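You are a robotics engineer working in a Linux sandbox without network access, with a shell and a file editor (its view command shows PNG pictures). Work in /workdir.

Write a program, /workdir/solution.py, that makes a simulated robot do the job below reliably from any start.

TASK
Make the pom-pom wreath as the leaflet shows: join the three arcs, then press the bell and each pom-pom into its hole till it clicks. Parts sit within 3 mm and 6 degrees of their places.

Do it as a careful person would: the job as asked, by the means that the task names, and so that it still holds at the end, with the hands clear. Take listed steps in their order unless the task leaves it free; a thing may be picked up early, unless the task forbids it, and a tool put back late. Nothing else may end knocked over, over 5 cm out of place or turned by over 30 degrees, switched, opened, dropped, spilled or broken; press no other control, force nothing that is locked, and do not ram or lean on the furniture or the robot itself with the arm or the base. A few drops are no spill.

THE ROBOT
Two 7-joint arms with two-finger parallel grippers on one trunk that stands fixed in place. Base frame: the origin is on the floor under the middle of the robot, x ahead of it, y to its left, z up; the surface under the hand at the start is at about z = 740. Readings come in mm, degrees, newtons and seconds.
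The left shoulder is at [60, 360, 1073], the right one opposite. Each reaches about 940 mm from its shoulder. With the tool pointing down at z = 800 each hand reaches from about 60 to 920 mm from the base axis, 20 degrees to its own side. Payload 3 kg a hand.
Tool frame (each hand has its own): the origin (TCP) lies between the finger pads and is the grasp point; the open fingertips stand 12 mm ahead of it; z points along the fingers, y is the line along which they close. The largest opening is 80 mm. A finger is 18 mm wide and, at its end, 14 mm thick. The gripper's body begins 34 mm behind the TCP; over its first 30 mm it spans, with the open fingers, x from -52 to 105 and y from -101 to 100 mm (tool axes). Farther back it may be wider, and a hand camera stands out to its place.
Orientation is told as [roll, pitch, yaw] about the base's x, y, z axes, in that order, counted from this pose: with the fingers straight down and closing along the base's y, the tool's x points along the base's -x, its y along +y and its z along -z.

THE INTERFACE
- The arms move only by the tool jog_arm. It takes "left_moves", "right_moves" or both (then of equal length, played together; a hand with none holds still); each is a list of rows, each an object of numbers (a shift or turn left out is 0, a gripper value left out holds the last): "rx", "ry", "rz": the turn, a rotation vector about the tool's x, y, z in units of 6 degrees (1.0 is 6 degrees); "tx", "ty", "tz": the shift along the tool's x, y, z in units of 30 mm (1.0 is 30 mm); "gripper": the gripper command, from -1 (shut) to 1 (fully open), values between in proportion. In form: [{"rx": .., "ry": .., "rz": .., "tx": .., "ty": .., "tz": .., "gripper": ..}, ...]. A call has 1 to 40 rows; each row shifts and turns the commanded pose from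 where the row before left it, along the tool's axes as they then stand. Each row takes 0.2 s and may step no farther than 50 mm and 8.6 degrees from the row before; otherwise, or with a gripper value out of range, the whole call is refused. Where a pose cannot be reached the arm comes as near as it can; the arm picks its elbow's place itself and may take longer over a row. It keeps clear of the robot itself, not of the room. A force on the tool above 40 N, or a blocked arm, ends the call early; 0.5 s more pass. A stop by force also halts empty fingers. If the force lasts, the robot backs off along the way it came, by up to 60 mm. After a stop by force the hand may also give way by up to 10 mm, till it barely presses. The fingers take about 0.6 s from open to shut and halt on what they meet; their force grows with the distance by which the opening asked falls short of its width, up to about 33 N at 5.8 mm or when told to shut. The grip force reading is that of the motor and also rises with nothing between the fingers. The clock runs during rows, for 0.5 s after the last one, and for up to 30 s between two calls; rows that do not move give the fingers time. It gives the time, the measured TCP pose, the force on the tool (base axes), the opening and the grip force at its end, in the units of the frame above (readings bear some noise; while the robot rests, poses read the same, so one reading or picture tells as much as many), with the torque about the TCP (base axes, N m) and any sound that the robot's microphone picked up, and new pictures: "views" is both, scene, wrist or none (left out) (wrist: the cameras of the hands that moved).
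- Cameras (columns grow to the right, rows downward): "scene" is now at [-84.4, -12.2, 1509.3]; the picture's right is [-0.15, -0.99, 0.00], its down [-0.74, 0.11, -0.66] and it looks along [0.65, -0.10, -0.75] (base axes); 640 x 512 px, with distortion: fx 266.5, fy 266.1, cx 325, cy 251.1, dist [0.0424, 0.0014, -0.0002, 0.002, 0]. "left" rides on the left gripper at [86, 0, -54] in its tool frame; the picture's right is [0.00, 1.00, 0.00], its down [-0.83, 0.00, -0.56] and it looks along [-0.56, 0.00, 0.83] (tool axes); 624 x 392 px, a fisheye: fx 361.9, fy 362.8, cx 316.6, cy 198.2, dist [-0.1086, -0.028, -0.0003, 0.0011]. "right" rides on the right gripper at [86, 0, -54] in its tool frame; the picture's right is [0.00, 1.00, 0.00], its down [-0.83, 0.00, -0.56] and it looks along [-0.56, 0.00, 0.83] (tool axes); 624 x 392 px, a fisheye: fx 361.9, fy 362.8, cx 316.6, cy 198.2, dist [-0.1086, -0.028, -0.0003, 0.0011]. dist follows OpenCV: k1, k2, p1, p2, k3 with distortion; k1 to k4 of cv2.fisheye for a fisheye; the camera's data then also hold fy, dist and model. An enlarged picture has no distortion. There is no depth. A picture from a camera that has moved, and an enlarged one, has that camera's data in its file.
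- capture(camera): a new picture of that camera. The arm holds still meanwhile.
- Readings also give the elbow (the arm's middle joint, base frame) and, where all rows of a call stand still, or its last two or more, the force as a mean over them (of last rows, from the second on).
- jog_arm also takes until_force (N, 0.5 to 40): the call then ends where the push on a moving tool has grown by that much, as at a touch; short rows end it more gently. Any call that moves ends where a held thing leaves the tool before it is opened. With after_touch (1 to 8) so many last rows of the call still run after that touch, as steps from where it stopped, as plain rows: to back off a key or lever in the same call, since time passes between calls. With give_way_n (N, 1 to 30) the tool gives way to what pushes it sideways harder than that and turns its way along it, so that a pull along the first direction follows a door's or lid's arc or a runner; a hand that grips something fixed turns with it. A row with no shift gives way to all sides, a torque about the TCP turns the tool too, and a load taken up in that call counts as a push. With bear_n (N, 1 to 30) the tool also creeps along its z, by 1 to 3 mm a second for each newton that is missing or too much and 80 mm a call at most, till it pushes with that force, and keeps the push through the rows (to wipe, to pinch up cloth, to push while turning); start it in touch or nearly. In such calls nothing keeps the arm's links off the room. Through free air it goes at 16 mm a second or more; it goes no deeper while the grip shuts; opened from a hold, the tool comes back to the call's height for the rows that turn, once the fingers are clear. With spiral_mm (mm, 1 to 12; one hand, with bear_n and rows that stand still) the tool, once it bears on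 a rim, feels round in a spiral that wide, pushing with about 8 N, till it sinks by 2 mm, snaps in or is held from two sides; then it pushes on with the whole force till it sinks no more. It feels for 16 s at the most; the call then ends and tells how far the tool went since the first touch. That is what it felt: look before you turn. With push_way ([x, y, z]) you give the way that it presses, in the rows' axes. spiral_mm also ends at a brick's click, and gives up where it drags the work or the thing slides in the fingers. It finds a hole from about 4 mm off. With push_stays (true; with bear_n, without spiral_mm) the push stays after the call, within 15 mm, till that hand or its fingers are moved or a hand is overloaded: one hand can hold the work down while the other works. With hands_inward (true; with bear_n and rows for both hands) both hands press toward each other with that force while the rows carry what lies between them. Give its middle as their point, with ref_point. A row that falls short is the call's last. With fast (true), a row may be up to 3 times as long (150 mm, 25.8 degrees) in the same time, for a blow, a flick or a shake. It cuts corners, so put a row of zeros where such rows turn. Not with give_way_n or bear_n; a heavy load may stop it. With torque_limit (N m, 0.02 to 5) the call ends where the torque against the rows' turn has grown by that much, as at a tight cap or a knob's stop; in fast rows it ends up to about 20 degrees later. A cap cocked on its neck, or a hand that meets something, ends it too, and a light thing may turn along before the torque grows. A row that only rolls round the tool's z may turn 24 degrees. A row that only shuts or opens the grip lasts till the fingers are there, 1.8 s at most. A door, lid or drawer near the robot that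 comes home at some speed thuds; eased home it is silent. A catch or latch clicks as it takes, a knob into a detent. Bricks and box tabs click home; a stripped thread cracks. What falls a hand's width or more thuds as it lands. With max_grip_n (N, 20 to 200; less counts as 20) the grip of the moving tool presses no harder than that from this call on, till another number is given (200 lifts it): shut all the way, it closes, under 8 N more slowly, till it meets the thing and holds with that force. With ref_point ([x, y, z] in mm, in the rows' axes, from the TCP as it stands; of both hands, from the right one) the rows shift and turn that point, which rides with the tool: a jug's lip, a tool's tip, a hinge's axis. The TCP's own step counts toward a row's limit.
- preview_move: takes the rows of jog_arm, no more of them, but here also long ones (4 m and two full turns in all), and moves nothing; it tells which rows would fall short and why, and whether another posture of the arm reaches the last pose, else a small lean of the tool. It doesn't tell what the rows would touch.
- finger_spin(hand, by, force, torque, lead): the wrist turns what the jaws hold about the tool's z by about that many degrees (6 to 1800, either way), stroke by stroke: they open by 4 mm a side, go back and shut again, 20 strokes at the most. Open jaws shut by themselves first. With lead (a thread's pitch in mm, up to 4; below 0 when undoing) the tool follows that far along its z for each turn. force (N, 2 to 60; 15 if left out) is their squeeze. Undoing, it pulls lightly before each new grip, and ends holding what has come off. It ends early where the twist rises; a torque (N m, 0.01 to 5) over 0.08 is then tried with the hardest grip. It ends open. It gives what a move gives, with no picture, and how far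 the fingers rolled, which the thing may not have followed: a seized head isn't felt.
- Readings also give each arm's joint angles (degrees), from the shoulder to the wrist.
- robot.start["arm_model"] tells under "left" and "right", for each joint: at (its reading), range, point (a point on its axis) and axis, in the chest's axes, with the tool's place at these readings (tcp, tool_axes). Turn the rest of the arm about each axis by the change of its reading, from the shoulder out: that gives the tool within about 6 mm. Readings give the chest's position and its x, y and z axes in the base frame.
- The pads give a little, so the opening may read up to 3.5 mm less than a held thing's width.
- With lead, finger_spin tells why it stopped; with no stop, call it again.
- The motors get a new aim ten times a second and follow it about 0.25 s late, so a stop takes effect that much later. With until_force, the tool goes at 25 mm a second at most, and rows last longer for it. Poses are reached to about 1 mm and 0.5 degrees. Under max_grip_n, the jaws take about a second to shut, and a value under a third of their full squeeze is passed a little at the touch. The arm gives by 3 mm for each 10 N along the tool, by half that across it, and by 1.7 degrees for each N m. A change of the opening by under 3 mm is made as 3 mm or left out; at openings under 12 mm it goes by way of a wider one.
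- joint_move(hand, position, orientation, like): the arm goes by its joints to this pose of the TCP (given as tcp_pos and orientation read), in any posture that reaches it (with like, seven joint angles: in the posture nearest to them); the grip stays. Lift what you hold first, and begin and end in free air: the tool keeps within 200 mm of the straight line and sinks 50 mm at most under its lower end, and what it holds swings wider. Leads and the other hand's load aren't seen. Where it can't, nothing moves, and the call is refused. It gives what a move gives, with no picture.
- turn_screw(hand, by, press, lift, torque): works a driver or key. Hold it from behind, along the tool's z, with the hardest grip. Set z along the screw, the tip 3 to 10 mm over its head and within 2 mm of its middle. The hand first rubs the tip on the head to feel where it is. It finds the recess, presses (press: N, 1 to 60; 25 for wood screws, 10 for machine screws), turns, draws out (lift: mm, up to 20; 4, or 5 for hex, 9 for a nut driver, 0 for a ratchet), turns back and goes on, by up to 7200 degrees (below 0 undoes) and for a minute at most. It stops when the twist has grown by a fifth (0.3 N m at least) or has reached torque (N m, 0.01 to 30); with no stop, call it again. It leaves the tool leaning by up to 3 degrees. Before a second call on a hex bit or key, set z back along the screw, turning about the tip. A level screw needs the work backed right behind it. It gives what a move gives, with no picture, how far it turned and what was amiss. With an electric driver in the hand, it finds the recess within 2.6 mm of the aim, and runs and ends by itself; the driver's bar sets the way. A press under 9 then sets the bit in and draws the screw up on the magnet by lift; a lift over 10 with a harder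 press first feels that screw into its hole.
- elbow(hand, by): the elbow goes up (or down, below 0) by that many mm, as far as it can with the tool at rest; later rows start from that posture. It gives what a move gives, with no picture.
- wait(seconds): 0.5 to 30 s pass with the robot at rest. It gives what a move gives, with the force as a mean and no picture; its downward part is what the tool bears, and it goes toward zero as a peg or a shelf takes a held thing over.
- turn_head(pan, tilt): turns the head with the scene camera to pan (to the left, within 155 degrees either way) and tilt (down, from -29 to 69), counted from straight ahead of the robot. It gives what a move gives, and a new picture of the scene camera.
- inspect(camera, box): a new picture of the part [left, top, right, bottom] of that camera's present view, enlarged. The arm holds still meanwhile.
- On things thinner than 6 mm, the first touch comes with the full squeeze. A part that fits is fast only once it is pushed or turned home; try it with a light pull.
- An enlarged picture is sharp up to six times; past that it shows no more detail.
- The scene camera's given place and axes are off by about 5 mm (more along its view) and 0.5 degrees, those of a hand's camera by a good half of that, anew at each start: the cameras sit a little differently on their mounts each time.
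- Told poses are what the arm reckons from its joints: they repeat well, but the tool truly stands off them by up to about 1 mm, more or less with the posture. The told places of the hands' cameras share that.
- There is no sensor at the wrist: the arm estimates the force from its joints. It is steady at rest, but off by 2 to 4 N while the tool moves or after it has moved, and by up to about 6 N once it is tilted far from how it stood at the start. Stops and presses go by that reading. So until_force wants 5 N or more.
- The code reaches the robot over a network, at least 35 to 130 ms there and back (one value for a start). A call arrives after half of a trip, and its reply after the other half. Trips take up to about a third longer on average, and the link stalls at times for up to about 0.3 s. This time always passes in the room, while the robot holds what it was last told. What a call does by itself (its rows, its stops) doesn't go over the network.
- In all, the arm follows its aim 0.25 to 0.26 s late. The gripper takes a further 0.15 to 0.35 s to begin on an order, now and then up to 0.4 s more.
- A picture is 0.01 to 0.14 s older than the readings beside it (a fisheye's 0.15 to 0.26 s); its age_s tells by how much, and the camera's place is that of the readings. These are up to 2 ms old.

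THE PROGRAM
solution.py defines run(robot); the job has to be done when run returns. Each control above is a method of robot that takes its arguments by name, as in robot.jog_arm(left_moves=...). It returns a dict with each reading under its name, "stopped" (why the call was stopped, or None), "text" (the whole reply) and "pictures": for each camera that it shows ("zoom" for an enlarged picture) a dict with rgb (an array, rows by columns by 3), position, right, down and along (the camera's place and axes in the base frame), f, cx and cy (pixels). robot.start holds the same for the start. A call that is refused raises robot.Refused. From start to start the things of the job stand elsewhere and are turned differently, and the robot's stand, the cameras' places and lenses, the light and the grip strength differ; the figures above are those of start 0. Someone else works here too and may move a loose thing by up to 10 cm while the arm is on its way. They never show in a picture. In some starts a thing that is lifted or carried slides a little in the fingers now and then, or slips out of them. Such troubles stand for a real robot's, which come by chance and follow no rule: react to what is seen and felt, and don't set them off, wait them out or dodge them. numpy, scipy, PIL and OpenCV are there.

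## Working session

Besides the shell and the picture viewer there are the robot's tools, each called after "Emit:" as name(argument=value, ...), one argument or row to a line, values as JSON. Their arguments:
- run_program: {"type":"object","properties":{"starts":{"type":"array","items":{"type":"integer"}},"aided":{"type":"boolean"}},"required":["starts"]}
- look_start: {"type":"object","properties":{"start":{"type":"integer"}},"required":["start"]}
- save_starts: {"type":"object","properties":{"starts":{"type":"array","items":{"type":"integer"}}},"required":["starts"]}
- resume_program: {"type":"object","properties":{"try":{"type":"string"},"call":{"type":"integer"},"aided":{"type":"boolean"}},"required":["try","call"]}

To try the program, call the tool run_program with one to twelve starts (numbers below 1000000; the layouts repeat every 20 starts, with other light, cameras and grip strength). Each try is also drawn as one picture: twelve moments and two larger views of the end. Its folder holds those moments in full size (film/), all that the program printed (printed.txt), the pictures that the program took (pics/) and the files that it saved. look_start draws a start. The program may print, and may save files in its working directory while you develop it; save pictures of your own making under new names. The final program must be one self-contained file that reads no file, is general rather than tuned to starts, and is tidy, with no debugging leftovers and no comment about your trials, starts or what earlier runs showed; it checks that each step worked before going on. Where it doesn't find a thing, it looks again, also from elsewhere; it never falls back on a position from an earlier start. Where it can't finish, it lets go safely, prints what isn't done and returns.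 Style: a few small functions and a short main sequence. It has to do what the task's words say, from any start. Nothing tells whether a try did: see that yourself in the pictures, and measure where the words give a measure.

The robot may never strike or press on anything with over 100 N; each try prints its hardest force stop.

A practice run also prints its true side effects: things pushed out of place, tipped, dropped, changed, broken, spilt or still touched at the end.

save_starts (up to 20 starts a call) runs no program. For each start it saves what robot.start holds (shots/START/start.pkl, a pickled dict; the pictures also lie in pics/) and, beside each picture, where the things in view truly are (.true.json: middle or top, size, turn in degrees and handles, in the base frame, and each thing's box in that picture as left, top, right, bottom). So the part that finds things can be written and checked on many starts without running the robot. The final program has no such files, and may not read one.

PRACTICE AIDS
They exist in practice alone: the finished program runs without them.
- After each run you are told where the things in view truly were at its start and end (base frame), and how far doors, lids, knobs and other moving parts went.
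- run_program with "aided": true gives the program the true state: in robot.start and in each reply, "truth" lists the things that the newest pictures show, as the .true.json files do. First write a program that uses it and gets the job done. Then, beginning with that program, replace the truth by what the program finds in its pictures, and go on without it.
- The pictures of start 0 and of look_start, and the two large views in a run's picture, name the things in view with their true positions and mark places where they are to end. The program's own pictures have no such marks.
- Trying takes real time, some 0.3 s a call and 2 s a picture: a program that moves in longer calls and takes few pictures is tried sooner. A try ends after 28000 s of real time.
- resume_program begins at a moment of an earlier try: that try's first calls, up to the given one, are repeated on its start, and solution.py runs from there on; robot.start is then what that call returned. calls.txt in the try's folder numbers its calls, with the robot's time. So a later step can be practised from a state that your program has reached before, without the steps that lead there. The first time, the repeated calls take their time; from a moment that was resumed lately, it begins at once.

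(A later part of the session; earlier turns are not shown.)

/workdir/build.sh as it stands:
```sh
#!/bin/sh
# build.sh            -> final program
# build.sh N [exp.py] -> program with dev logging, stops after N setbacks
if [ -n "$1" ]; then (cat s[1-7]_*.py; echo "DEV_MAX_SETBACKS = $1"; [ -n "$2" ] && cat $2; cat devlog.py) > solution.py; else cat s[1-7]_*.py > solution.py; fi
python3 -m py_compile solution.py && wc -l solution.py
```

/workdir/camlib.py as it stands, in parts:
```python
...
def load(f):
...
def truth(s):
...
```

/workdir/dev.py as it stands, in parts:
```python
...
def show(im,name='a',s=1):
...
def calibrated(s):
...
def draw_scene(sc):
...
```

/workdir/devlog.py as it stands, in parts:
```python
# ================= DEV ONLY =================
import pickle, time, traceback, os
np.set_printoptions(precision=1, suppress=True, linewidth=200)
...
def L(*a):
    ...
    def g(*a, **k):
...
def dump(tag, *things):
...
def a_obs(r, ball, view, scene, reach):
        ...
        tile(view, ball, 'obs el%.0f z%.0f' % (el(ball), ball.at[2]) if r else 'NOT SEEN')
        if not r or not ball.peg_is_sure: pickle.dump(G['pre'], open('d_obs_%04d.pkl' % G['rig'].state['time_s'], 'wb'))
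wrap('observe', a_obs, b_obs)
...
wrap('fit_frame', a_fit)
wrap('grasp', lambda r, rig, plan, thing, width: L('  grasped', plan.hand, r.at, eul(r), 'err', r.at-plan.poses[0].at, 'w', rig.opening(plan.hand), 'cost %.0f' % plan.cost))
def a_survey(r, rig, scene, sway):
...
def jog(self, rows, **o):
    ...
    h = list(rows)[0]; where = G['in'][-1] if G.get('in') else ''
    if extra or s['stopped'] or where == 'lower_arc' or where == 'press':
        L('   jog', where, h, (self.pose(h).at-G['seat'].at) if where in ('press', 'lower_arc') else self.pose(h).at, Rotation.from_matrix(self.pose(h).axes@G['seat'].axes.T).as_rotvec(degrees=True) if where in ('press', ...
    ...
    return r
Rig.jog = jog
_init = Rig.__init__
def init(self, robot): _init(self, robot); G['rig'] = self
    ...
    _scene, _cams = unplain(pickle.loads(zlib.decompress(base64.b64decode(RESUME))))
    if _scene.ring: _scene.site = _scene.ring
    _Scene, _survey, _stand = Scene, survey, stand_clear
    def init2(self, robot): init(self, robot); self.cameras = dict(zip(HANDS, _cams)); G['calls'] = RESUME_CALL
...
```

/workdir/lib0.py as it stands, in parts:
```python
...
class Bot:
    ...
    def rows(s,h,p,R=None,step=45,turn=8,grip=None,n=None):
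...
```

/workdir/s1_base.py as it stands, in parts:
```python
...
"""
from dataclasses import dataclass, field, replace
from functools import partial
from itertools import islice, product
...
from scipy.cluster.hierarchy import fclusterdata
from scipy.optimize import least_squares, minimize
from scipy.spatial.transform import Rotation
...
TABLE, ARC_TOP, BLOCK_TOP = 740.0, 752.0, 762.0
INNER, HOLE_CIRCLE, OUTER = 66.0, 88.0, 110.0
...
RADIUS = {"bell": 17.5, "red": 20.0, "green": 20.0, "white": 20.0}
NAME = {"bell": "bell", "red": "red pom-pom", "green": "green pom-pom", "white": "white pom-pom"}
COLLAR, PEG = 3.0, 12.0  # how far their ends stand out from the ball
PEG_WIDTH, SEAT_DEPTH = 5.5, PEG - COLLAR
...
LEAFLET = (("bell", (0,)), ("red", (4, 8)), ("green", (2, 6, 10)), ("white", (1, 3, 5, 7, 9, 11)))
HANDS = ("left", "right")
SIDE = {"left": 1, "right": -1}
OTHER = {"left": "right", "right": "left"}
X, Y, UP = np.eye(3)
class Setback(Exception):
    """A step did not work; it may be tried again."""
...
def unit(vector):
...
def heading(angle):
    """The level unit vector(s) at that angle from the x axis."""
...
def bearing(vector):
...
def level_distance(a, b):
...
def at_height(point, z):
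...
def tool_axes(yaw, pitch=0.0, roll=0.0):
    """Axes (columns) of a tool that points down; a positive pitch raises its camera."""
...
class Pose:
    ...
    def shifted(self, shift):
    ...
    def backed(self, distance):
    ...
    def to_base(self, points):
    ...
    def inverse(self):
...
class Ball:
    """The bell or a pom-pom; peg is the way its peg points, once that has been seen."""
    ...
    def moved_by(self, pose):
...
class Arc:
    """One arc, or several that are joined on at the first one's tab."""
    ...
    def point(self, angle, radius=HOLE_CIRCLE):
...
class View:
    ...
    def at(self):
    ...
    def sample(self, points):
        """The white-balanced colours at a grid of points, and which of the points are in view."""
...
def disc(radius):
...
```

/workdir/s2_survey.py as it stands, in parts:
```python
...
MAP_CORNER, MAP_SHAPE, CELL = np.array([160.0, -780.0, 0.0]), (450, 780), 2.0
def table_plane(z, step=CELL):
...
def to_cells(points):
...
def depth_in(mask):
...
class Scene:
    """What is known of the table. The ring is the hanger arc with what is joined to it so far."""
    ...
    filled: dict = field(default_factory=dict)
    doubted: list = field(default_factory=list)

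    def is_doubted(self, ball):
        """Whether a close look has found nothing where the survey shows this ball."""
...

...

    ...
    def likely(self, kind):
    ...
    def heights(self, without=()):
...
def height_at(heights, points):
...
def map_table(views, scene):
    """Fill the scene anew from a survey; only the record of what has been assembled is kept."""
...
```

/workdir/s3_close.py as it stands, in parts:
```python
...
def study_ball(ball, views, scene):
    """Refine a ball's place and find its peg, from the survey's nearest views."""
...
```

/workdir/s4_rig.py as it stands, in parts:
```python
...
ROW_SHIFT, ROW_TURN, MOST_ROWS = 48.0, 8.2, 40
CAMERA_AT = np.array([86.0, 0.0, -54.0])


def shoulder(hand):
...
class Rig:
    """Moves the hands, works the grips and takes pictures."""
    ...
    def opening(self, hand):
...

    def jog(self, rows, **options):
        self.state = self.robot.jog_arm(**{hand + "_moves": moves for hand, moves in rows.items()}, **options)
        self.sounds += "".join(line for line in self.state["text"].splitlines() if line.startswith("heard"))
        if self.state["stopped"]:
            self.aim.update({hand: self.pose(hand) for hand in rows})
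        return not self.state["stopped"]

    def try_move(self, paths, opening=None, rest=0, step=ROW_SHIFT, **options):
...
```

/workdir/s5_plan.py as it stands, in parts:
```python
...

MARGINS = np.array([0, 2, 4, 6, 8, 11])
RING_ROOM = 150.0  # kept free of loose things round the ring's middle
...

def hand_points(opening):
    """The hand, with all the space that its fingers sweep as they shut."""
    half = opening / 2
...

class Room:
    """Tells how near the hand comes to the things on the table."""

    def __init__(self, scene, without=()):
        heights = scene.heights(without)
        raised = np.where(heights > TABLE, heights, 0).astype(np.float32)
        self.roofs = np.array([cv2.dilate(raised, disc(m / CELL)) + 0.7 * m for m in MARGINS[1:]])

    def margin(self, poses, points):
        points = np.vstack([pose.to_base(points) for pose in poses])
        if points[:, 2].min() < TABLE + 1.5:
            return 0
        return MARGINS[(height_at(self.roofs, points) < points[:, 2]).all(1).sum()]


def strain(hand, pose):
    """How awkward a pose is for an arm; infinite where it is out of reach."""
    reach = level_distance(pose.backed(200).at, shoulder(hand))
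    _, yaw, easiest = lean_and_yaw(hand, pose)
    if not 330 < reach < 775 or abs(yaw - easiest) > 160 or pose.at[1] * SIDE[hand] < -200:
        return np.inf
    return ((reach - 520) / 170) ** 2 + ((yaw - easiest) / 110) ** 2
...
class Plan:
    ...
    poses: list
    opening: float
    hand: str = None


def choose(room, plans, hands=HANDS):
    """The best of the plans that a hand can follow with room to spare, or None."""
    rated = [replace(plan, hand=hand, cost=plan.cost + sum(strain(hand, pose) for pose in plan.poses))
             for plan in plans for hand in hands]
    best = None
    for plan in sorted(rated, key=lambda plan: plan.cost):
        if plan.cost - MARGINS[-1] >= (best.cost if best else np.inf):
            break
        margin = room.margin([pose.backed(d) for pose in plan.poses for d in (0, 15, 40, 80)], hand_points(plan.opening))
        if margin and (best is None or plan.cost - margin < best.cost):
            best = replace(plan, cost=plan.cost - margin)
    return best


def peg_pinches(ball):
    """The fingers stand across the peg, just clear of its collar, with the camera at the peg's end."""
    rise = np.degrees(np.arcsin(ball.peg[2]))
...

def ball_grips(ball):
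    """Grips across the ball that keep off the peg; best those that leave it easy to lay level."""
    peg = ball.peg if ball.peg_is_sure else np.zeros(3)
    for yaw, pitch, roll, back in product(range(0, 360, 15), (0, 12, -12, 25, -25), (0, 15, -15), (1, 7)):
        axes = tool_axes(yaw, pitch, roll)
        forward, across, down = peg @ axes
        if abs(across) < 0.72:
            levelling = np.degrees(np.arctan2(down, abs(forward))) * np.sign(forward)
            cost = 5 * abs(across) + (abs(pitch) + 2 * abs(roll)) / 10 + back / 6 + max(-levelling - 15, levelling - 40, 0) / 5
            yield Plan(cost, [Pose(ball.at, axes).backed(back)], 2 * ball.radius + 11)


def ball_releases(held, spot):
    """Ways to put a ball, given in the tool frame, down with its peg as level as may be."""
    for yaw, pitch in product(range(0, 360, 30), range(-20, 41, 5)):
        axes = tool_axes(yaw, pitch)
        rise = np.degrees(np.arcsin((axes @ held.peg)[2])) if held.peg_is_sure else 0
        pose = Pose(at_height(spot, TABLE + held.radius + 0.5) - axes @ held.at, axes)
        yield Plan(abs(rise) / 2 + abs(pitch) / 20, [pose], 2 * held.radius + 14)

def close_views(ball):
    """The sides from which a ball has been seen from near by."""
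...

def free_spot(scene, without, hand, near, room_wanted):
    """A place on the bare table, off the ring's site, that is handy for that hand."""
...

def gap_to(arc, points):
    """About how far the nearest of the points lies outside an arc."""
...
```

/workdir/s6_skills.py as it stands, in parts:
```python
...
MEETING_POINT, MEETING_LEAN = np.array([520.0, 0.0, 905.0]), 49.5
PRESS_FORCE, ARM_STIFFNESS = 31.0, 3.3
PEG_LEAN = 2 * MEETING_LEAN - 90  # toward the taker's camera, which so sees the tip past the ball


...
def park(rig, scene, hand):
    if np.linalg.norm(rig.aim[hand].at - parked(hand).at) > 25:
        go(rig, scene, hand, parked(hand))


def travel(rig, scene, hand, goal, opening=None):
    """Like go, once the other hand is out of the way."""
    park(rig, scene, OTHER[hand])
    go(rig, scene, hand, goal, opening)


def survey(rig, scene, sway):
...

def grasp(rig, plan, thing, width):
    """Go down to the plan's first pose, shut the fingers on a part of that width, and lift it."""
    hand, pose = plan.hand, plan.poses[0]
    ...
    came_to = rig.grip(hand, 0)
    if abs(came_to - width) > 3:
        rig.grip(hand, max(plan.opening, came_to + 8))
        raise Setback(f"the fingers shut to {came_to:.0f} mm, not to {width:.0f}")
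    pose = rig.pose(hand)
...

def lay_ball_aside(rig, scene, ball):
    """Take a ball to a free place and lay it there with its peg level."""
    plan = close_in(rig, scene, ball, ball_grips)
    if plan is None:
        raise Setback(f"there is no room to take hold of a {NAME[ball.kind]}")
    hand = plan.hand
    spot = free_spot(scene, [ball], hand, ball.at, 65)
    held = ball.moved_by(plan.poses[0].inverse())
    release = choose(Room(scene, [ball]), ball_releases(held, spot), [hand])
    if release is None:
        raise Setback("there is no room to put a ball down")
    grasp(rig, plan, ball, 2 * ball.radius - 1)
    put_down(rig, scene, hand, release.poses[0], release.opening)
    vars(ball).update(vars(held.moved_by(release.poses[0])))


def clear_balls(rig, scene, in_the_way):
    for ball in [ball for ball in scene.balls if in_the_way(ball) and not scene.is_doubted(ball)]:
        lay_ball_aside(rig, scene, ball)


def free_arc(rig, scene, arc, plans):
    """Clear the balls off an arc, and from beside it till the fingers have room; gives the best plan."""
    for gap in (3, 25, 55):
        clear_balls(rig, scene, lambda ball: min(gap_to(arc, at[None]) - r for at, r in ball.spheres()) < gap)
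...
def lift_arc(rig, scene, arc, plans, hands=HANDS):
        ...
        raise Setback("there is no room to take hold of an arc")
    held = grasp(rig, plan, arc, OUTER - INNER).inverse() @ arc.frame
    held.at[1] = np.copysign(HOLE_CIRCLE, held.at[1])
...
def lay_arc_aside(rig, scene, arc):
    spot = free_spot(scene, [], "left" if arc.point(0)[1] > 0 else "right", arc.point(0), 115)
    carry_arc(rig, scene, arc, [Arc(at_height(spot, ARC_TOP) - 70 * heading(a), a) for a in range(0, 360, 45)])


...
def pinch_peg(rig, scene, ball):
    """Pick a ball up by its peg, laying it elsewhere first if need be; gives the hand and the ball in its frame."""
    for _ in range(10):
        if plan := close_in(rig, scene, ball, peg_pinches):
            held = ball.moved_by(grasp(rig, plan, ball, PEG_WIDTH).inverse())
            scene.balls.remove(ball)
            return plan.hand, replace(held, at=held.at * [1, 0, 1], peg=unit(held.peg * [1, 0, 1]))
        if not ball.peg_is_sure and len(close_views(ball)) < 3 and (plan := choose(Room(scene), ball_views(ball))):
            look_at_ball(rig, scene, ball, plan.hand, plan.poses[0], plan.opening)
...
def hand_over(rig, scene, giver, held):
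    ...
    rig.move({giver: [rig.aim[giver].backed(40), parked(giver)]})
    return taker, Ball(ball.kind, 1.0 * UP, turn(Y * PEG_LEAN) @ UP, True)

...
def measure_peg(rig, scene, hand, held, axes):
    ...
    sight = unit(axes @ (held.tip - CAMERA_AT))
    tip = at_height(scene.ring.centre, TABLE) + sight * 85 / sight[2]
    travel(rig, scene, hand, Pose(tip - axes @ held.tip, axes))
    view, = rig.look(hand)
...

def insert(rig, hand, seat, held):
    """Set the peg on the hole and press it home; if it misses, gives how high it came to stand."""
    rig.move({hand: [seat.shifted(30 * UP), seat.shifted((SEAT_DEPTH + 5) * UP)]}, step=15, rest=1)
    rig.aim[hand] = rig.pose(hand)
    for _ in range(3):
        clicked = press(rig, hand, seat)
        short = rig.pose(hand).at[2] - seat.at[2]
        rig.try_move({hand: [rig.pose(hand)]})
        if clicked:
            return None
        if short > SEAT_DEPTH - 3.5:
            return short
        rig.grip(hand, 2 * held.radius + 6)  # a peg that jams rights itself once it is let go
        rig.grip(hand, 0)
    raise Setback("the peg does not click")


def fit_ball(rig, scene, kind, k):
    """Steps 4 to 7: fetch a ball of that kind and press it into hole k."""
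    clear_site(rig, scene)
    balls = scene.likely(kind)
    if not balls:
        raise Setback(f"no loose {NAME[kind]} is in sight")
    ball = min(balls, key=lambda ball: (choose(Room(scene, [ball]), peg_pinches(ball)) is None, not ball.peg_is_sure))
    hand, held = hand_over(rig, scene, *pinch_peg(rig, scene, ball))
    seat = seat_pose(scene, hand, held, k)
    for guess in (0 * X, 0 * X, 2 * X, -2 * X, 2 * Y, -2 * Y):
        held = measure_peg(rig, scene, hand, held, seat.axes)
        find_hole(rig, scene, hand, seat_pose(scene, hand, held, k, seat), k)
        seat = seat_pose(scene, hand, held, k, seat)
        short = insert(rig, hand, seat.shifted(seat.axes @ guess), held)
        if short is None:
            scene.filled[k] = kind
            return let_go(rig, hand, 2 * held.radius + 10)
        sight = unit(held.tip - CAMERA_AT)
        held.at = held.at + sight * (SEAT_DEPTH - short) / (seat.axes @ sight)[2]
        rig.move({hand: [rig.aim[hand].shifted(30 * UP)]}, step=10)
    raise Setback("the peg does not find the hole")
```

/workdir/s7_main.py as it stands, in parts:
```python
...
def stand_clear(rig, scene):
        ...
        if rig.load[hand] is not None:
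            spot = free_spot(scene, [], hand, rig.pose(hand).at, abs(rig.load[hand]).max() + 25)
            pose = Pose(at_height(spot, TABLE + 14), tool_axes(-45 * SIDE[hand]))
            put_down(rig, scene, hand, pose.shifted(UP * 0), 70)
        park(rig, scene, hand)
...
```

```bash
cd /workdir && python3 - <<'EOF'
s=open('s4_rig.py').read()
s=s.replace('''CAMERA_AT = np.array([86.0, 0.0, -54.0])
''','''CAMERA_AT = np.array([86.0, 0.0, -54.0])
ELBOW_ON_TOP = [-23, -8, 0, 140, 45, 77, -135]  # the joint angles of a parked arm
''')
s=s.replace('''    def jog(self, rows''','''    def strayed(self, hand):
        """How far the upper arm is rolled; the elbow wanders as the arm works."""
        return abs(self.state[hand + "_joint angles"][2])

    def unwind(self, hand):
        self.state = self.robot.joint_move(hand=hand, position=self.state[hand + "_tcp_pos"],
                                           orientation=self.state[hand + "_orientation"], like=ELBOW_ON_TOP)
        self.aim[hand] = self.pose(hand)

    def jog(self, rows''')
open('s4_rig.py','w').write(s)
s=open('s6_skills.py').read()
s=s.replace('''        go(rig, scene, hand, parked(hand))

''','''        go(rig, scene, hand, parked(hand))
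    if rig.strayed(hand) > 20:
        rig.unwind(hand)

''',1)
s=s.replace('''    park(rig, scene, OTHER[hand])
    go(rig''','''    park(rig, scene, OTHER[hand])
    if rig.strayed(hand) > 75 and rig.load[hand] is None:
        park(rig, scene, hand)
    go(rig''',1)
s=s.replace('''    tip = at_height(scene.ring.centre, TABLE) + sight * 85 / sight[2]
''','''    tip = at_height(scene.ring.centre + 25 * sight, TABLE) + sight * 85 / sight[2]
''')
s=s.replace('''    spot = free_spot(scene, [ball], hand, ball.at, 65)
    held = ball.moved_by(plan.poses[0].inverse())
    release = choose(Room(scene, [ball]), ball_releases(held, spot), [hand])
''','''    held = ball.moved_by(plan.poses[0].inverse())
    release = choose(Room(scene, [ball]), ball_releases(held, free_spots(scene, [ball], hand, ball.at, 65)), [hand])
''')
s=s.replace('''    spot = free_spot(scene, [], "left" if arc.point(0)[1] > 0 else "right", arc.point(0), 115)
    carry_arc(rig, scene, arc, [Arc(at_height(spot, ARC_TOP) - 70 * heading(a), a) for a in range(0, 360, 45)])
''','''    spot = free_spots(scene, [], "left" if arc.point(0)[1] > 0 else "right", arc.point(0), 115)[0]
    carry_arc(rig, scene, arc, [Arc(at_height(spot, ARC_TOP) - 70 * heading(a), a) for a in range(0, 360, 45)])
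''')
s=s.replace('''            return plan.hand, replace(held, at=held.at * [1, 0, 1], peg=unit(held.peg * [1, 0, 1]))
''','''            return plan.hand, replace(held, at=held.at * [1, 0, 1], peg=unit(held.peg * [1, 0, 0.4]))
''')
open('s6_skills.py','w').write(s)
s=open('s5_plan.py').read()
i=s.index('def ball_releases'); j=s.index('def close_views')
s=s[:i]+'''def ball_releases(held, spots):
    """Ways to put a ball, given in the tool frame, down with its peg level and open to a pinch."""
    for (rank, spot), yaw, pitch in product(enumerate(spots), range(0, 360, 30), range(-20, 41, 5)):
        axes = tool_axes(yaw, pitch)
        pose = Pose(at_height(spot, TABLE + held.radius + 0.5) - axes @ held.at, axes)
        laid = held.moved_by(pose)
        rise = np.degrees(np.arcsin(laid.peg[2])) * held.peg_is_sure
        pinches = islice(peg_pinches(replace(laid, peg=heading(bearing(laid.peg)))), 1)
        yield Plan(rank + abs(rise) / 2 + abs(pitch) / 20, [pose] + [pinch.poses[0] for pinch in pinches],
                   2 * held.radius + 14)


'''+s[j:]
i=s.index('def free_spot'); j=s.index('def gap_to')
s=s[:i]+'''def free_spots(scene, without, hand, near, room_wanted):
    """A few places on the bare table, off the ring's site, that are handy for that hand; best first."""
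    points = table_plane(TABLE)
    free = depth_in((scene.heights(without) <= TABLE) & (level_distance(points, scene.site.centre) > RING_ROOM))
    reach = level_distance(points, shoulder(hand))
    cost = ((reach - 500) / 90) ** 2 + level_distance(points, near) / 150 + np.maximum(room_wanted - free, 0) / 3
    cost[(points[..., 1] * SIDE[hand] < -100) | (abs(points[..., 1]) > 520) | (free < room_wanted / 2)] = np.inf
    spots = []
    while len(spots) < 4 and np.isfinite(cost.min()):
        spots.append(points[np.unravel_index(cost.argmin(), MAP_SHAPE)])
        cost[level_distance(points, spots[-1]) < 50] = np.inf
    if not spots:
        raise Setback("there is no free place on the table")
    return spots


'''+s[j:]
open('s5_plan.py','w').write(s)
s=open('s7_main.py').read()
s=s.replace("spot = free_spot(scene, [], hand, rig.pose(hand).at, abs(rig.load[hand]).max() + 25)","spot = free_spots(scene, [], hand, rig.pose(hand).at, abs(rig.load[hand]).max() + 25)[0]").replace("pose.shifted(UP * 0)","pose")
open('s7_main.py','w').write(s)
s=open('devlog.py').read()
s=s.replace("        if not r or not ball.peg_is_sure: pickle.dump(G['pre'], open('d_obs_%04d.pkl' % G['rig'].state['time_s'], 'wb'))",
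"""        tr = [x for x in G['rig'].state.get('truth', []) if ball.kind in x['name'] and np.linalg.norm(x['centre']-ball.at) < 20]
        if tr: L('     truth', tr[0]['centre'], 'el', tr[0]['tilt']-90, 'err', ball.at+6*ball.peg-tr[0]['centre'])
        if tr or not r or not ball.peg_is_sure: open('d_obs_%04d.pkz' % G['rig'].state['time_s'], 'wb').write(zlib.compress(pickle.dumps(G['pre']+[tr]), 1))""")
s=s.replace("import pickle, time, traceback, os","import pickle, time, traceback, os, zlib")
s=s.replace("_init = Rig.__init__","""_unwind = Rig.unwind
def unwind(self, hand):
    G['calls'] = G.get('calls', 0)+1; was = self.state[hand+'_joint angles'][:3]; _unwind(self, hand)
    if abs(was[2]) > 60 or self.strayed(hand) > 15 or self.state['stopped']: L('  unwind', hand, was, self.state[hand+'_joint angles'][:3], self.state['stopped'] or '')
Rig.unwind = unwind
_init = Rig.__init__""")
open('devlog.py','w').write(s)
EOF
cat t12.py; sed -n 60,100p dev.py
```

```text
# offline planner test on the survey data
from dev import *
import os
for s in map(int,sys.argv[1:]):
    sc=pickle.load(open(f'v/scene{s}.pkl','rb')); V=calibrated(s); t=time.time()
    sc.balls=[Ball(b.kind,b.at) for b in sc.balls]
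    for b in sc.balls: study_ball(b,V,sc)
    t1=time.time()-t; out=[]
    for k in RADIUS:
        for b in sc.likely(k):
            room=Room(sc,[b]); p=choose(room,peg_pinches(b)) if b.peg is not None else None; g=choose(room,ball_grips(b))
            out.append(k[0]+('?' if not b.peg_is_sure else '')+(':P%s%.0f'%(p.hand[0],p.cost) if p else ':')+('G%s%.0f'%(g.hand[0],g.cost) if g else 'NONE'))
    h=[a for a in sc.arcs if a.has_loop] or sc.arcs; t=time.time(); site=choose_site(sc,h[0]); t2=time.time()-t
    print(s,'%.1f %.1f'%(t1,t2),' '.join(out)); out=[]
    for i,a in enumerate([h[0]]+[a for a in sc.arcs if a is not h[0]]):
        near=[b for b in sc.balls if gap_to(a,b.at[None])<b.radius+3]
        g=choose(Room(sc,[a]+near+[b for b in sc.balls if level_distance(b.at,site.centre)<170]),arc_grips(a,[Arc(site.centre,site.angle+120*i)],(1,-1) if i==0 else (1,)))
        out.append((len(near),g and (g.hand,round(float(g.cost),1),g.opening,int(wrapped(bearing(g.poses[0].at-a.centre)-a.angle)))))
    print('    site',site.centre[:2],site.angle,out)
    H=sc.heights(); im=np.dstack([np.clip(60+(H-TABLE)*3,0,255),np.clip(60+(H-TABLE)*1.5,0,255),np.clip(60+(H-TABLE)*.7,0,255)]).astype(np.uint8)
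    c=lambda p:tuple(np.rint(to_cells(p)[::-1]).astype(int).tolist())
    for b in sc.balls:
        cv2.circle(im,c(b.at),6,COL[b.kind],-1)
        if b.peg is not None: cv2.line(im,c(b.at),c(b.at+32*b.peg),(0,255,255) if b.peg_is_sure else (0,0,255),1)
    for a in sc.all_arcs():
        if a.has_loop: cv2.fillPoly(im,[np.rint(to_cells(a.loop())[:,::-1]).astype(np.int32)],(255,0,255))
    return im[::-1,::-1]
def ball_tile(view,b,half=40,step=0.6):
    P,ax=facing(view,b.at,half,step); rgb,_=view.sample(P); im=np.ascontiguousarray(np.clip(rgb,0,255).astype(np.uint8)); n=len(im)//2; D=np.linalg.norm(b.at-view.at)
    cv2.circle(im,(n*16,n*16),int(b.radius/step*16),(0,0,255),1,cv2.LINE_AA,4)
    if b.peg is not None:
        m=b.peg*(b.radius+12)@ax.T; m=m[:2]*D/(D+m[2])/step
        cv2.circle(im,(int(n+m[1]),int(n+m[0])),3,(0,255,0) if b.peg_is_sure else (255,0,255),-1)
        cv2.putText(im,'%d z%.0f %d'%(np.degrees(np.arcsin(b.peg[2])),b.at[2],np.max(b.evidence)),(2,12),0,.42,(255,255,0),1)
    return im
def unplain(x):
    if isinstance(x,tuple) and x[0]=='View':
        v=View(x[1],unplain(x[2])); v.clear=x[3]; return v
    if isinstance(x,tuple):
        o=object.__new__(globals()[x[0]]); vars(o).update({k:unplain(v) for k,v in x[1].items()}); return o
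    if isinstance(x,list): return [unplain(v) for v in x]
    if isinstance(x,dict): return {k:unplain(v) for k,v in x.items()}
    return x
def undump(run,name): return unplain(pickle.load(open(glob.glob(f'runs/{run}*/d_{name}*.pkl')[0],'rb')))
def fit_pic(view,frame,count,**k):
    im=np.ascontiguousarray(view.picture['rgb']*np.where(view.clear,1,.7)[...,None]).astype(np.uint8); H=ARC_FRAME_HOLES[:4*count]
    f,shown=fit_frame(view,frame,count,**k)
    for p in view.project(frame.to_base(H)): cv2.circle(im,tuple(np.rint(p).astype(int).tolist()),2,(0,0,255),-1)
    for i,p in enumerate(view.project(f.to_base(H))): cv2.circle(im,tuple(np.rint(p).astype(int).tolist()),12,(0,255,0) if i in shown else (255,0,0),1)
    return im
np.set_printoptions(precision=2, suppress=True, linewidth=200)
def survey_of(run,first=0):
    sc,cams=undump(run,'scene'); cams=dict(zip(HANDS,cams))
    V=[View(p,cams[p['cam']],finger_corners(toolpose(p),2)) for p in camlib.survey(run)[first:first+12]]
    return V,sc
def layers_pic(V):
    high,_=fuse(V,BLOCK_TOP,3.0); low,seen=fuse(V,746,0.5)
    a=np.dstack([128+200*low[0],128+200*low[1],128+100*low[2]]); b=np.dstack([255*is_wood(*low[:2]),255*is_wood(*high[:2]),255*(low[1]>0.35)])
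    return np.vstack([a[::-1,::-1],b[::-1,::-1]])
```

```bash
cd /workdir && cat > t15.py <<'EOF'
from dev import *
ims=[]
for s in map(int,sys.argv[1:]):
    sc=pickle.load(open(f'v/scene{s}.pkl','rb')); V=calibrated(s)
    sc=Scene(); map_table(V,sc)
    for b in sc.balls: study_ball(b,V,sc)
    pickle.dump(sc,open(f'v/scene{s}.pkl','wb'))
    im=draw_scene(sc)[20:400,60:720]
    low=np.zeros(MAP_SHAPE+(3,)); w=np.zeros(MAP_SHAPE)
    for v in V:
        rgb,seen=v.sample(table_plane(755)); k=seen*((v.at[2]-755)/np.linalg.norm(table_plane(755)-v.at,axis=-1))**30; low+=rgb*k[...,None]; w+=k
    ims.append(np.hstack([im,(low/(w[...,None]+1e-30))[::-1,::-1][20:400,60:720]]))
show(np.vstack(ims))
EOF
python3 t15.py 20 21
```

```text
(no output)
```

View /workdir/v/a.png

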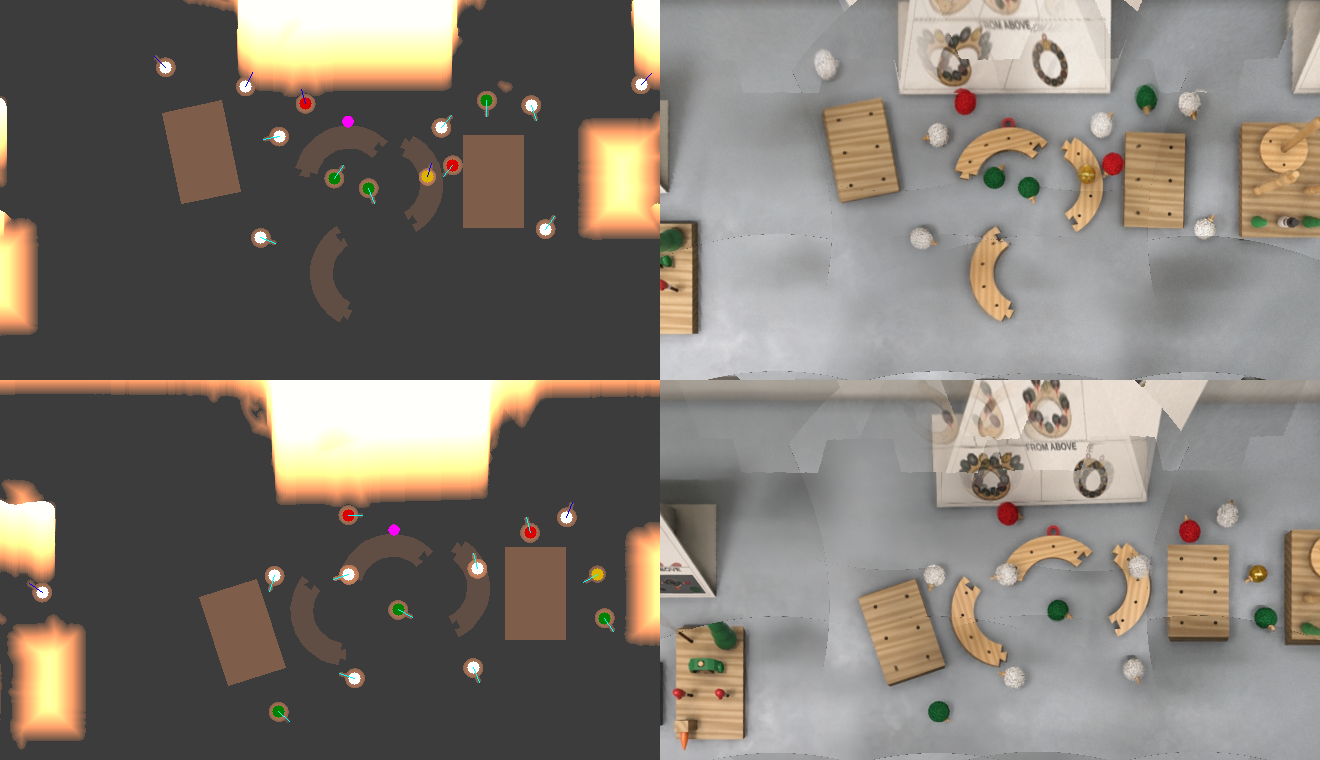

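```bash
cd /workdir && python3 - <<'EOF'
s=open('s5_plan.py').read()
i=s.index('def ball_grips'); j=s.index('def ball_releases')
s=s[:i]+'''def ball_grips(ball):
    """Grips across the ball, best those that leave it easy to lay level; at need, from the peg's tip to its back."""
    peg = ball.peg if ball.peg_is_sure else np.zeros(3)
    for yaw, pitch, roll, back in product(range(0, 360, 10), (0, 12, -12, 25, -25), (0, 15, -15), (1, 7)):
        axes = tool_axes(yaw, pitch, roll)
        forward, across, down = peg @ axes
        cost = (abs(pitch) + 2 * abs(roll)) / 10 + back / 6
        if abs(across) < 0.72:
            levelling = np.degrees(np.arctan2(down, abs(forward))) * np.sign(forward)
            cost += 5 * abs(across) + max(-levelling - 15, levelling - 40, 0) / 5
            for extra, play in ((0, 11), (3, 6)):
                yield Plan(cost + extra, [Pose(ball.at, axes).backed(back)], 2 * ball.radius + play)
        elif abs(across) > 0.92:
            pose = Pose((ball.tip + ball.at - ball.radius * np.sign(across) * axes[:, 1]) / 2, axes).backed(back)
            yield Plan(cost + 10 + 60 * (1 - abs(across)), [pose], 2 * ball.radius + PEG + 10)


'''+s[j:]
open('s5_plan.py','w').write(s)
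EOF
cat > t16.py <<'EOF'
from dev import *
rng=np.random.default_rng(1)
for s in map(int,sys.argv[1:]):
    sc=pickle.load(open(f'v/scene{s}.pkl','rb'))
    out=[]
    for k in RADIUS:
        for b in sc.likely(k):
            t=time.time(); g=choose(Room(sc,[b]),ball_grips(b)); out.append(k[0]+('%.0f%s'%(g.cost,'E'*(g.opening>55)) if g else 'NONE'))
    print(s,' '.join(out),'%.1fs'%(time.time()-t))
    sc.balls=[]; sc.arcs=[]; room=Room(sc); P=table_plane(760); res=[]
    for d in (12,20):
      row=''
      for y in (-100,60):
        col=int(to_cells(np.array([0,y,0]))[1]); x=MAP_CORNER[0]+CELL*(250+np.argmax(sc.fixed[250:,col]>TABLE))
        for a in (90,105,120,135,150,180,210,225,240,255):
            b=Ball('red',np.array([x-d,y,760.]),heading(a),True); t=time.time(); g=choose(room,ball_grips(b)); row+=('E' if g.opening>55 else 'g') if g else '.'
        row+=' '
      res.append((d,x,row))
    print('   ',res,'%.1fs'%(time.time()-t))
EOF
python3 t16.py 20 21 22
```

```text
20 b-9 r-5 r2 g-5 g-10 g-6 w-11 w-6 w-8 w-9 w-9 w-7 0.3s
    [(12, np.float64(830.0), 'EEEgggggEE .EE.....EE '), (20, np.float64(830.0), 'EEgggggggE EEgggggggE ')] 0.3s
21 b-9 r-10 rNONE g-10 g-11 g-5 w-10 w-10 w-11 w-7 w-10 w-10 0.2s
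    [(12, np.float64(772.0), '..E....... .EE.....EE '), (20, np.float64(772.0), 'EEEggggggE EEgggggggE ')] 0.5sTraceback (most recent call last):
  File "/workdir/t16.py", line 7, in <module>
    for b in sc.likely(k):
             ~~~~~~~~~^^^
  File "s2_survey.py", line 204, in likely
    return sorted((ball for ball in self.balls if ball.kind == kind), key=self.is_doubted)[:self.still_loose(kind)]
           ~~~~~~^^^^^^^^^^^^^^^^^^^^^^^^^^^^^^^^^^^^^^^^^^^^^^^^^^^^^^^^^^^^^^^^^^^^^^^^^
  File "s2_survey.py", line 192, in is_doubted
    return any(other.kind == ball.kind and level_distance(other.at, ball.at) < 10 for other in self.doubted)
                                                                                               ^^^^^^^^^^^^
AttributeError: 'Scene' object has no attribute 'doubted'. Did you mean: 'is_doubted'?
```

```bash
cd /workdir && cat > t17.py <<'EOF'
from dev import *
sc=pickle.load(open('v/scene21.pkl','rb'))
b=[b for b in sc.balls if b.kind=='red' and b.at[1]>0][0]; print(b.at,b.peg,b.peg_is_sure)
i,j=np.rint(to_cells(b.at)).astype(int)
print((sc.fixed[i:i+22:2,j-24:j+25:4]-740).astype(int))
room=Room(sc,[b]); res=[]
for p in ball_grips(b):
    if min(strain(h,p.poses[0]) for h in HANDS)==np.inf: continue
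    hp=hand_points(p.opening); P=p.poses[0].to_base(hp); pen=np.maximum(height_at(room.roofs[0],P),741.5)-P[:,2]
    res.append((pen.max(),p,hp[pen.argmax()],P[pen.argmax()]))
res.sort(key=lambda r:r[0])
for r in res[:6]: print('%.1f'%r[0],r[1].opening,Rotation.from_matrix(r[1].poses[0].axes@tool_axes(0).T).as_euler('xyz',degrees=True),r[2],r[3])
print([t for t in truth(21) if 'red' in t['name']])
EOF
python3 t17.py
```

```text
Traceback (most recent call last):
  File "/workdir/t17.py", line 3, in <module>
    b=[b for b in sc.balls if b.kind=='red' and b.at[1]>0][0]; print(b.at,b.peg,b.peg_is_sure)
      ~~~~~~~~~~~~~~~~~~~~~~~~~~~~~~~~~~~~~~~~~~~~~~~~~~~~^^^
IndexError: list index out of range
```

```bash
cd /workdir && sed -i 's/b.at\[1\]>0/b.at[0]>735/' t17.py && python3 t17.py
```

```text
[748.78 -37.84 760.38] [-0.02 -0.9  -0.44] True
[[ 0  0  0  0  0  0  0  0  0  0  0  0  0]
 [ 0  0  0  0  0  0  0  0  0  0  0  0  0]
 [ 0  0  0  0  0  0  0  0  0  0  0  0  0]
 [ 0  0  0  0  0  0  0  0  0  0  0  0  0]
 [ 0  0 14 14  0  0  0  0  0  0  0  0  0]
 [ 0 15 18 22 18  0  0  0 18 18 15  0  0]
 [ 0 18 26 30 24 18 14 18 24 26 22 18 14]
 [18 24 34 38 31 26 22 24 31 34 29 26 22]
 [26 29 41 45 38 33 30 31 38 42 36 34 30]
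 [34 36 46 53 45 40 38 39 45 50 44 41 38]
 [42 44 52 59 53 48 46 47 53 57 52 49 46]]
3.2 51.0 [-15. -12.  20.] [111.  13. -48.] [627.86 -53.33 785.97]
3.2 46.0 [-15. -12.  20.] [111.  13. -48.] [627.86 -53.33 785.97]
3.6 46.0 [-15.   0.  20.] [ -9.   -32.07  12.  ] [768.27 -65.08 763.85]
4.5 51.0 [-15.   0.  20.] [ -9.   -34.56  12.  ] [769.09 -67.34 764.49]
5.8 62.0 [ 15. -12.   0.] [111.  13. -48.] [627.67 -44.21 788.03]
6.1 46.0 [-15. -25.  30.] [ -9. -37.  12.] [772.62 -66.83 768.48]
[{'name': 'big red pom-pom', 'centre': [749.0, -45.0, 757.0], 'size': [40.0, 40.0, 52.0], 'yaw': 64.0, 'tilt': 63, 'foot_top_z': [725.0, 790.0], 'box': [174, 146, 210, 183]}, {'name': 'big red pom-pom', 'centre': [720.0, -402.0, 760.0], 'size': [40.0, 40.0, 52.0], 'yaw': 13.0, 'tilt': 90, 'foot_top_z': [740.0, 780.0], 'box': [15, 144, 32, 176]}]
```

```bash
cd /workdir && python3 - <<'EOF'
s=open('s5_plan.py').read()
i=s.index('class Room'); j=s.index('def strain')
s=s[:i]+'''class Room:
    """Tells how near the hand comes to the things on the table."""

    def __init__(self, scene, without=()):
        def roof(heights, margin):
            raised = np.where(heights > TABLE, heights, 0).astype(np.float32)
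            return cv2.dilate(raised, disc(margin / CELL)) + 0.7 * margin

        heights = scene.heights(without)
        least = replace(scene, fixed=cv2.erode(scene.fixed, disc(-MARGINS[1] / CELL))).heights(without)
        self.roofs = np.array([roof(least, 0)] + [roof(heights, margin) for margin in MARGINS[2:]])

    def margin(self, poses, points):
        """Below zero, the hand fits only if the foreign things are that much smaller than guessed."""
        points = np.vstack([pose.to_base(points) for pose in poses])
        if points[:, 2].min() < TABLE + 1.5:
            return MARGINS[0]
        return MARGINS[(height_at(self.roofs, points) < points[:, 2]).all(1).sum()]


'''+s[j:]
s=s.replace("MARGINS = np.array([0, 2, 4, 6, 8, 11])","MARGINS = (-np.inf, -10, 2, 4, 6, 8, 11)")
i=s.index('def choose('); j=s.index('def peg_pinches')
s=s[:i]+'''def choose(room, plans, hands=HANDS):
    """The best of the plans that a hand has room to follow, or None."""
    rated = [replace(plan, hand=hand, cost=plan.cost + sum(strain(hand, pose) for pose in plan.poses))
             for plan in plans for hand in hands]
    best = Plan(np.inf, [], 0)
    for plan in sorted(rated, key=lambda plan: plan.cost):
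        if plan.cost - MARGINS[-1] >= best.cost:
            break
        poses = [pose.backed(distance) for pose in plan.poses for distance in (0, 15, 40, 80)]
        margin = room.margin(poses, hand_points(plan.opening))
        if margin >= plan.least_margin and plan.cost - margin < best.cost:
            best = replace(plan, cost=plan.cost - margin)
    return best if best.poses else None


'''+s[j:]
s=s.replace('''    opening: float
    hand: str = None''','''    opening: float
    least_margin: float = 2
    hand: str = None''')
s=s.replace("[Pose(ball.at, axes).backed(back)], 2 * ball.radius + play)","[Pose(ball.at, axes).backed(back)], 2 * ball.radius + play, MARGINS[1])")
s=s.replace("[pose], 2 * ball.radius + PEG + 10)","[pose], 2 * ball.radius + PEG + 10, MARGINS[1])")
s=s.replace("def hand_points(opening)","@cache\ndef hand_points(opening)")
open('s5_plan.py','w').write(s)
s=open('s1_base.py').read()
s=s.replace("from functools import partial","from functools import cache, partial").replace("least_squares, minimize","least_squares")
open('s1_base.py','w').write(s)
EOF
python3 t15.py 22 23 24 25 26 27 28 29; python3 t16.py 20 21 22 23 24 25 26 27 28 29
```

```text
20 b-9 r-5 r2 g-5 g-10 g-6 w-11 w-6 w-8 w-9 w-9 w-7 0.4s
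    [(12, np.float64(830.0), 'EEEggggggE EEggggggEE '), (20, np.float64(830.0), 'EEgggggggE EEgggggggE ')] 0.3s
21 b-9 r-10 r20 g-10 g-11 g-5 w-10 w-10 w-11 w-7 w-10 w-10 0.2s
    [(12, np.float64(772.0), 'EEEggggggg EEEggggggE '), (20, np.float64(772.0), 'EEEggggggE EEgggggggE ')] 0.3s
22 b-9 r-9 r-10 g-10 g-6 g-10 w2 w-0 w-4 w-10 w-7 w-10 0.2s
    [(12, np.float64(786.0), 'EEgggggggE EEgggggggE '), (20, np.float64(786.0), 'EEgggggggE EEgggggggE ')] 0.3s
23 b11 r-9 r-9 g-1 g-10 g-10 w-10 w-10 w-10 w-8 w-9 w-8 0.2s
    [(12, np.float64(788.0), 'EEgggggggE EEggggggEE '), (20, np.float64(788.0), 'EEgggggggE EEgggggggE ')] 0.3s
24 b1 r-4 r-9 g-9 g-6 g-4 w-10 w-6 w-8 w-6 w-10 w-10 0.2s
    [(12, np.float64(802.0), 'EEgggggggE ggggggEEEE '), (20, np.float64(802.0), 'EEgggggggE gggggggEEg ')] 0.3s
25 b-2 r-9 r-6 g-10 g-5 g3 w-10 w-8 w-7 w-8 w-10 w-4 0.4s
    [(12, np.float64(790.0), 'EEgggggggE EEggggggEE '), (20, np.float64(790.0), 'EEgggggggE EEggggggEE ')] 0.3s
26 b-3 r-4 r-8 g-9 g-10 g-11 w-10 w-8 w-10 w-9 w-6 w-7 0.2s
    [(12, np.float64(786.0), 'EEgggggggE EEgggggggE '), (20, np.float64(786.0), 'EEgggggggE EEgggggggE ')] 0.3s
27 b-9 r-10 r-9 g-10 g-8 g-5 w-10 w2 w-6 w-7 w-6 w5 0.4s
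    [(12, np.float64(782.0), '.......... EEgggggggE '), (20, np.float64(782.0), '.......... EEgggggggE ')] 0.3s
28 b-10 r5 r-9 g-9 g-7 g-11 w-7 w-6 w-11 w-11 w-10 w-9 0.2s
    [(12, np.float64(774.0), 'EEEggggggE EEEggggggE '), (20, np.float64(774.0), 'EEgggggggE EEgggggggE ')] 0.3s
29 b-9 r-8 r-10 g-1 g-5 g-7 w-6 w-2 w-6 w-3 w-10 w11 0.6s
    [(12, np.float64(788.0), 'EEggggggEE EEgggggggE '), (20, np.float64(788.0), 'EEgggggggE EEgggggggE ')] 0.3s
```

```bash
cd /workdir && python3 - <<'EOF'
s=open('s6_skills.py').read()
def rep(a,b,n=1):
    global s
    assert a in s, a
    s=s.replace(a,b,n)
rep('''def grasp(rig, plan, thing, width):
    """Go down to the plan's first pose, shut the fingers on a part of that width, and lift it."""''','''def grasp(rig, plan, thing, thinnest, thickest):
    """Go down to the plan's first pose, shut the fingers on a part of such a width, and lift it."""''')
rep('''    if abs(came_to - width) > 3:
''','''    if not thinnest - 4 < came_to < thickest + 2:
''')
rep('''raise Setback(f"the fingers shut to {came_to:.0f} mm, not to {width:.0f}")''','''raise Setback(f"the fingers shut to {came_to:.0f} mm, not to {thinnest:.0f}")''')
rep("if not thinnest - 4 < came_to < thickest + 2:","if not max(thinnest - 4, 2.5) < came_to < thickest + 2:")
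rep("grasp(rig, plan, arc, OUTER - INNER)","grasp(rig, plan, arc, OUTER - INNER, OUTER - INNER + 1)")
rep("grasp(rig, plan, ball, PEG_WIDTH)","grasp(rig, plan, ball, PEG_WIDTH, PEG_WIDTH)")
i=s.index('def lay_ball_aside'); j=s.index('def free_arc')
s=s[:i]+'''def lay_ball_aside(rig, scene, ball):
    """Take a ball to a free place and lay it there with its peg level; tells whether there was room to."""
    plan = close_in(rig, scene, ball, ball_grips)
    if plan is None:
        return False
    hand = plan.hand
    held = ball.moved_by(plan.poses[0].inverse())
    release = choose(Room(scene, [ball]), ball_releases(held, free_spots(scene, [ball], hand, ball.at, 65)), [hand])
    if release is None:
        raise Setback("there is no room to put a ball down")
    grasp(rig, plan, ball, 2 * ball.radius, 2 * ball.radius + PEG)
    put_down(rig, scene, hand, release.poses[0], max(release.opening, rig.opening(hand) + 12))
    vars(ball).update(vars(held.moved_by(release.poses[0])))
    return True


def clear_balls(rig, scene, in_the_way):
    """Lay aside those of the balls in the way that can be got at; one may free the next."""
    waiting = [ball for ball in scene.balls if in_the_way(ball) and not scene.is_doubted(ball)]
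    for _ in range(2):
        waiting = [ball for ball in waiting if not lay_ball_aside(rig, scene, ball)]


'''+s[j:]
rep('''        else:
            lay_ball_aside(rig, scene, ball)
    raise Setback''','''        elif not lay_ball_aside(rig, scene, ball):
            clear_balls(rig, scene, lambda other: other is not ball and level_distance(other.at, ball.at) < 140)
    raise Setback''')
rep("for _ in range(10):\n        if plan := close_in","for _ in range(8):\n        if plan := close_in")
i=s.index('def insert(')
s=s[:i]+'''def insert(rig, hand, seat, held):
    """Set the peg on the hole and press; gives whether it clicked, and how far short of its seat it stands."""
    rig.move({hand: [seat.shifted(30 * UP), seat.shifted((SEAT_DEPTH + 5) * UP)]}, step=15, rest=1)
    rig.aim[hand] = rig.pose(hand)
    for tries_left in (2, 1, 0):
        clicked = press(rig, hand, seat)
        short = rig.pose(hand).at[2] - seat.at[2]
        rig.try_move({hand: [rig.pose(hand)]})
        if clicked or not tries_left or not IN_HOLE[0] < short < IN_HOLE[1]:
            return clicked, short
        rig.grip(hand, 2 * held.radius + 6)  # a peg that jams rights itself once it is let go
        rig.grip(hand, 0)


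def fit_ball(rig, scene, kind, k):
    """Steps 4 to 7: fetch a ball of that kind and press it into hole k."""
    clear_site(rig, scene)
    balls = scene.likely(kind)
    if not balls:
        raise Setback(f"no loose {NAME[kind]} is in sight")
    ball = min(balls, key=lambda ball: (choose(Room(scene, [ball]), peg_pinches(ball)) is None, not ball.peg_is_sure))
    hand, held = hand_over(rig, scene, *pinch_peg(rig, scene, ball))
    seat = seat_pose(scene, hand, held, k)
    for guess in (0 * X, 0 * X, 2 * X, -2 * X, 2 * Y, -2 * Y):
        held = measure_peg(rig, scene, hand, held, seat.axes)
        find_hole(rig, scene, hand, seat_pose(scene, hand, held, k, seat), k)
        seat = seat_pose(scene, hand, held, k, seat)
        clicked, short = insert(rig, hand, seat.shifted(seat.axes @ guess), held)
        if clicked or IN_HOLE[0] < short < IN_HOLE[1]:
            scene.filled[k] = kind
            scene.unclicked += [k] * (not clicked)
            return let_go(rig, hand, 2 * held.radius + 10)
        rig.move({hand: [rig.aim[hand].shifted(30 * UP)]}, step=10)
        if abs(short - SEAT_DEPTH) < 6:  # it stood on the wood, which tells how far the peg sticks out
            sight = unit(held.tip - CAMERA_AT)
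            held.at = held.at + sight * (SEAT_DEPTH - short) / (seat.axes @ sight)[2]
    raise Setback("the peg does not find the hole")
'''
rep("PRESS_FORCE, ARM_STIFFNESS = 31.0, 3.3\n","PRESS_FORCE, ARM_STIFFNESS = 31.0, 3.3\nIN_HOLE = (-2.0, SEAT_DEPTH - 3.5)  # how far short of its seat a pressed peg may stand that is in its hole\n")
rep("Ball(ball.kind, 1.0 * UP,","Ball(ball.kind, 0.5 * UP,")
open('s6_skills.py','w').write(s)
s=open('s2_survey.py').read()
rep("    doubted: list = field(default_factory=list)\n","    unclicked: list = field(default_factory=list)\n    doubted: list = field(default_factory=list)\n")
open('s2_survey.py','w').write(s)
s=open('s4_rig.py').read()
rep('''    def unwind(self, hand):
        self.state = self.robot.joint_move(hand=hand, position=self.state[hand + "_tcp_pos"],
                                           orientation=self.state[hand + "_orientation"], like=ELBOW_ON_TOP)
        self.aim[hand] = self.pose(hand)
''','''    def unwind(self, hand):
        with suppress(self.robot.Refused):
            self.state = self.robot.joint_move(hand=hand, position=self.state[hand + "_tcp_pos"],
                                               orientation=self.state[hand + "_orientation"], like=ELBOW_ON_TOP)
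            self.aim[hand] = self.pose(hand)
''')
rep('''        self.state = self.robot.jog_arm(**{hand + "_moves": moves for hand, moves in rows.items()}, **options)
''','''        try:
            self.state = self.robot.jog_arm(**{hand + "_moves": moves for hand, moves in rows.items()}, **options)
        except self.robot.Refused as refusal:
            self.aim.update({hand: self.pose(hand) for hand in rows})
            raise Setback(f"a move was refused: {refusal}") from None
''')
open('s4_rig.py','w').write(s)
s=open('s1_base.py').read()
rep("from dataclasses","from contextlib import suppress\nfrom dataclasses")
open('s1_base.py','w').write(s)
s=open('devlog.py').read()
rep("lambda r, rig, plan, thing, width:","lambda r, rig, plan, thing, *width:")
rep("    if _scene.ring: _scene.site = _scene.ring","    if _scene.ring: _scene.site = _scene.ring\n    for k, v in vars(Scene()).items(): vars(_scene).setdefault(k, v)")
rep("if extra or s['stopped'] or where == 'lower_arc' or where == 'press':","if (extra or s['stopped'] or where == 'lower_arc' or where == 'press') and not (extra == ['touch'] and where == 'lay_ball_aside'):")
open('devlog.py','w').write(s)
EOF
cat > s7_main.py <<'EOF'


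# ---------------------------------------------------------------- the job

MOST_SETBACKS = 24


def open_holes(scene):
    return [(kind, k) for kind, holes in LEAFLET for k in holes if k not in scene.filled]


def assemble(rig, scene):
    """Carry on with the leaflet's steps from wherever the work stands."""
    if scene.ring is None:
        lay_hanger(rig, scene)
    while scene.ring.count < 3:
        join_arc(rig, scene)
    for kind, k in open_holes(scene):
        fit_ball(rig, scene, kind, k)


def stand_clear(rig, scene):
    """Draw the hands back, lay down whatever they still hold, and park them."""
    if scene.fixed is None:
        return
    for hand in HANDS:
        if rig.pose(hand).at[2] < 950:
            rig.try_move({hand: [rig.aim[hand].backed(50)]}, step=15)
        if rig.opening(hand) < 2.5:
            rig.load[hand] = None
    for hand in sorted(HANDS, key=lambda hand: rig.load[hand] is not None):
        if rig.load[hand] is not None:
            spot = free_spots(scene, [], hand, rig.pose(hand).at, abs(rig.load[hand]).max() + 25)[0]
            put_down(rig, scene, hand, Pose(at_height(spot, TABLE + 14), tool_axes(-45 * SIDE[hand])), 70)
        park(rig, scene, hand)


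def report(scene):
    undone = ["the arcs are not all joined"] * (scene.ring is None or scene.ring.count < 3)
    undone += [f"hole {k} lacks its {NAME[kind]}" for kind, k in open_holes(scene)]
    undone += [f"the {NAME[scene.filled[k]]} in hole {k} did not click" for k in scene.unclicked]
    print("Not done: " + "; ".join(undone) + "." if undone else "The wreath is made.")


def run(robot):
    rig, scene = Rig(robot), Scene()
    for setbacks in range(MOST_SETBACKS):
        try:
            stand_clear(rig, scene)
            if not open_holes(scene):
                break
            survey(rig, scene, 35 * heading(140.0 * setbacks) * (setbacks > 0))
            assemble(rig, scene)
        except Setback as setback:
            print(f"Setback: {setback}.")
    else:
        with suppress(Setback):
            stand_clear(rig, scene)
    report(scene)
EOF
./build.sh 5
```

```text
1660 solution.py
```

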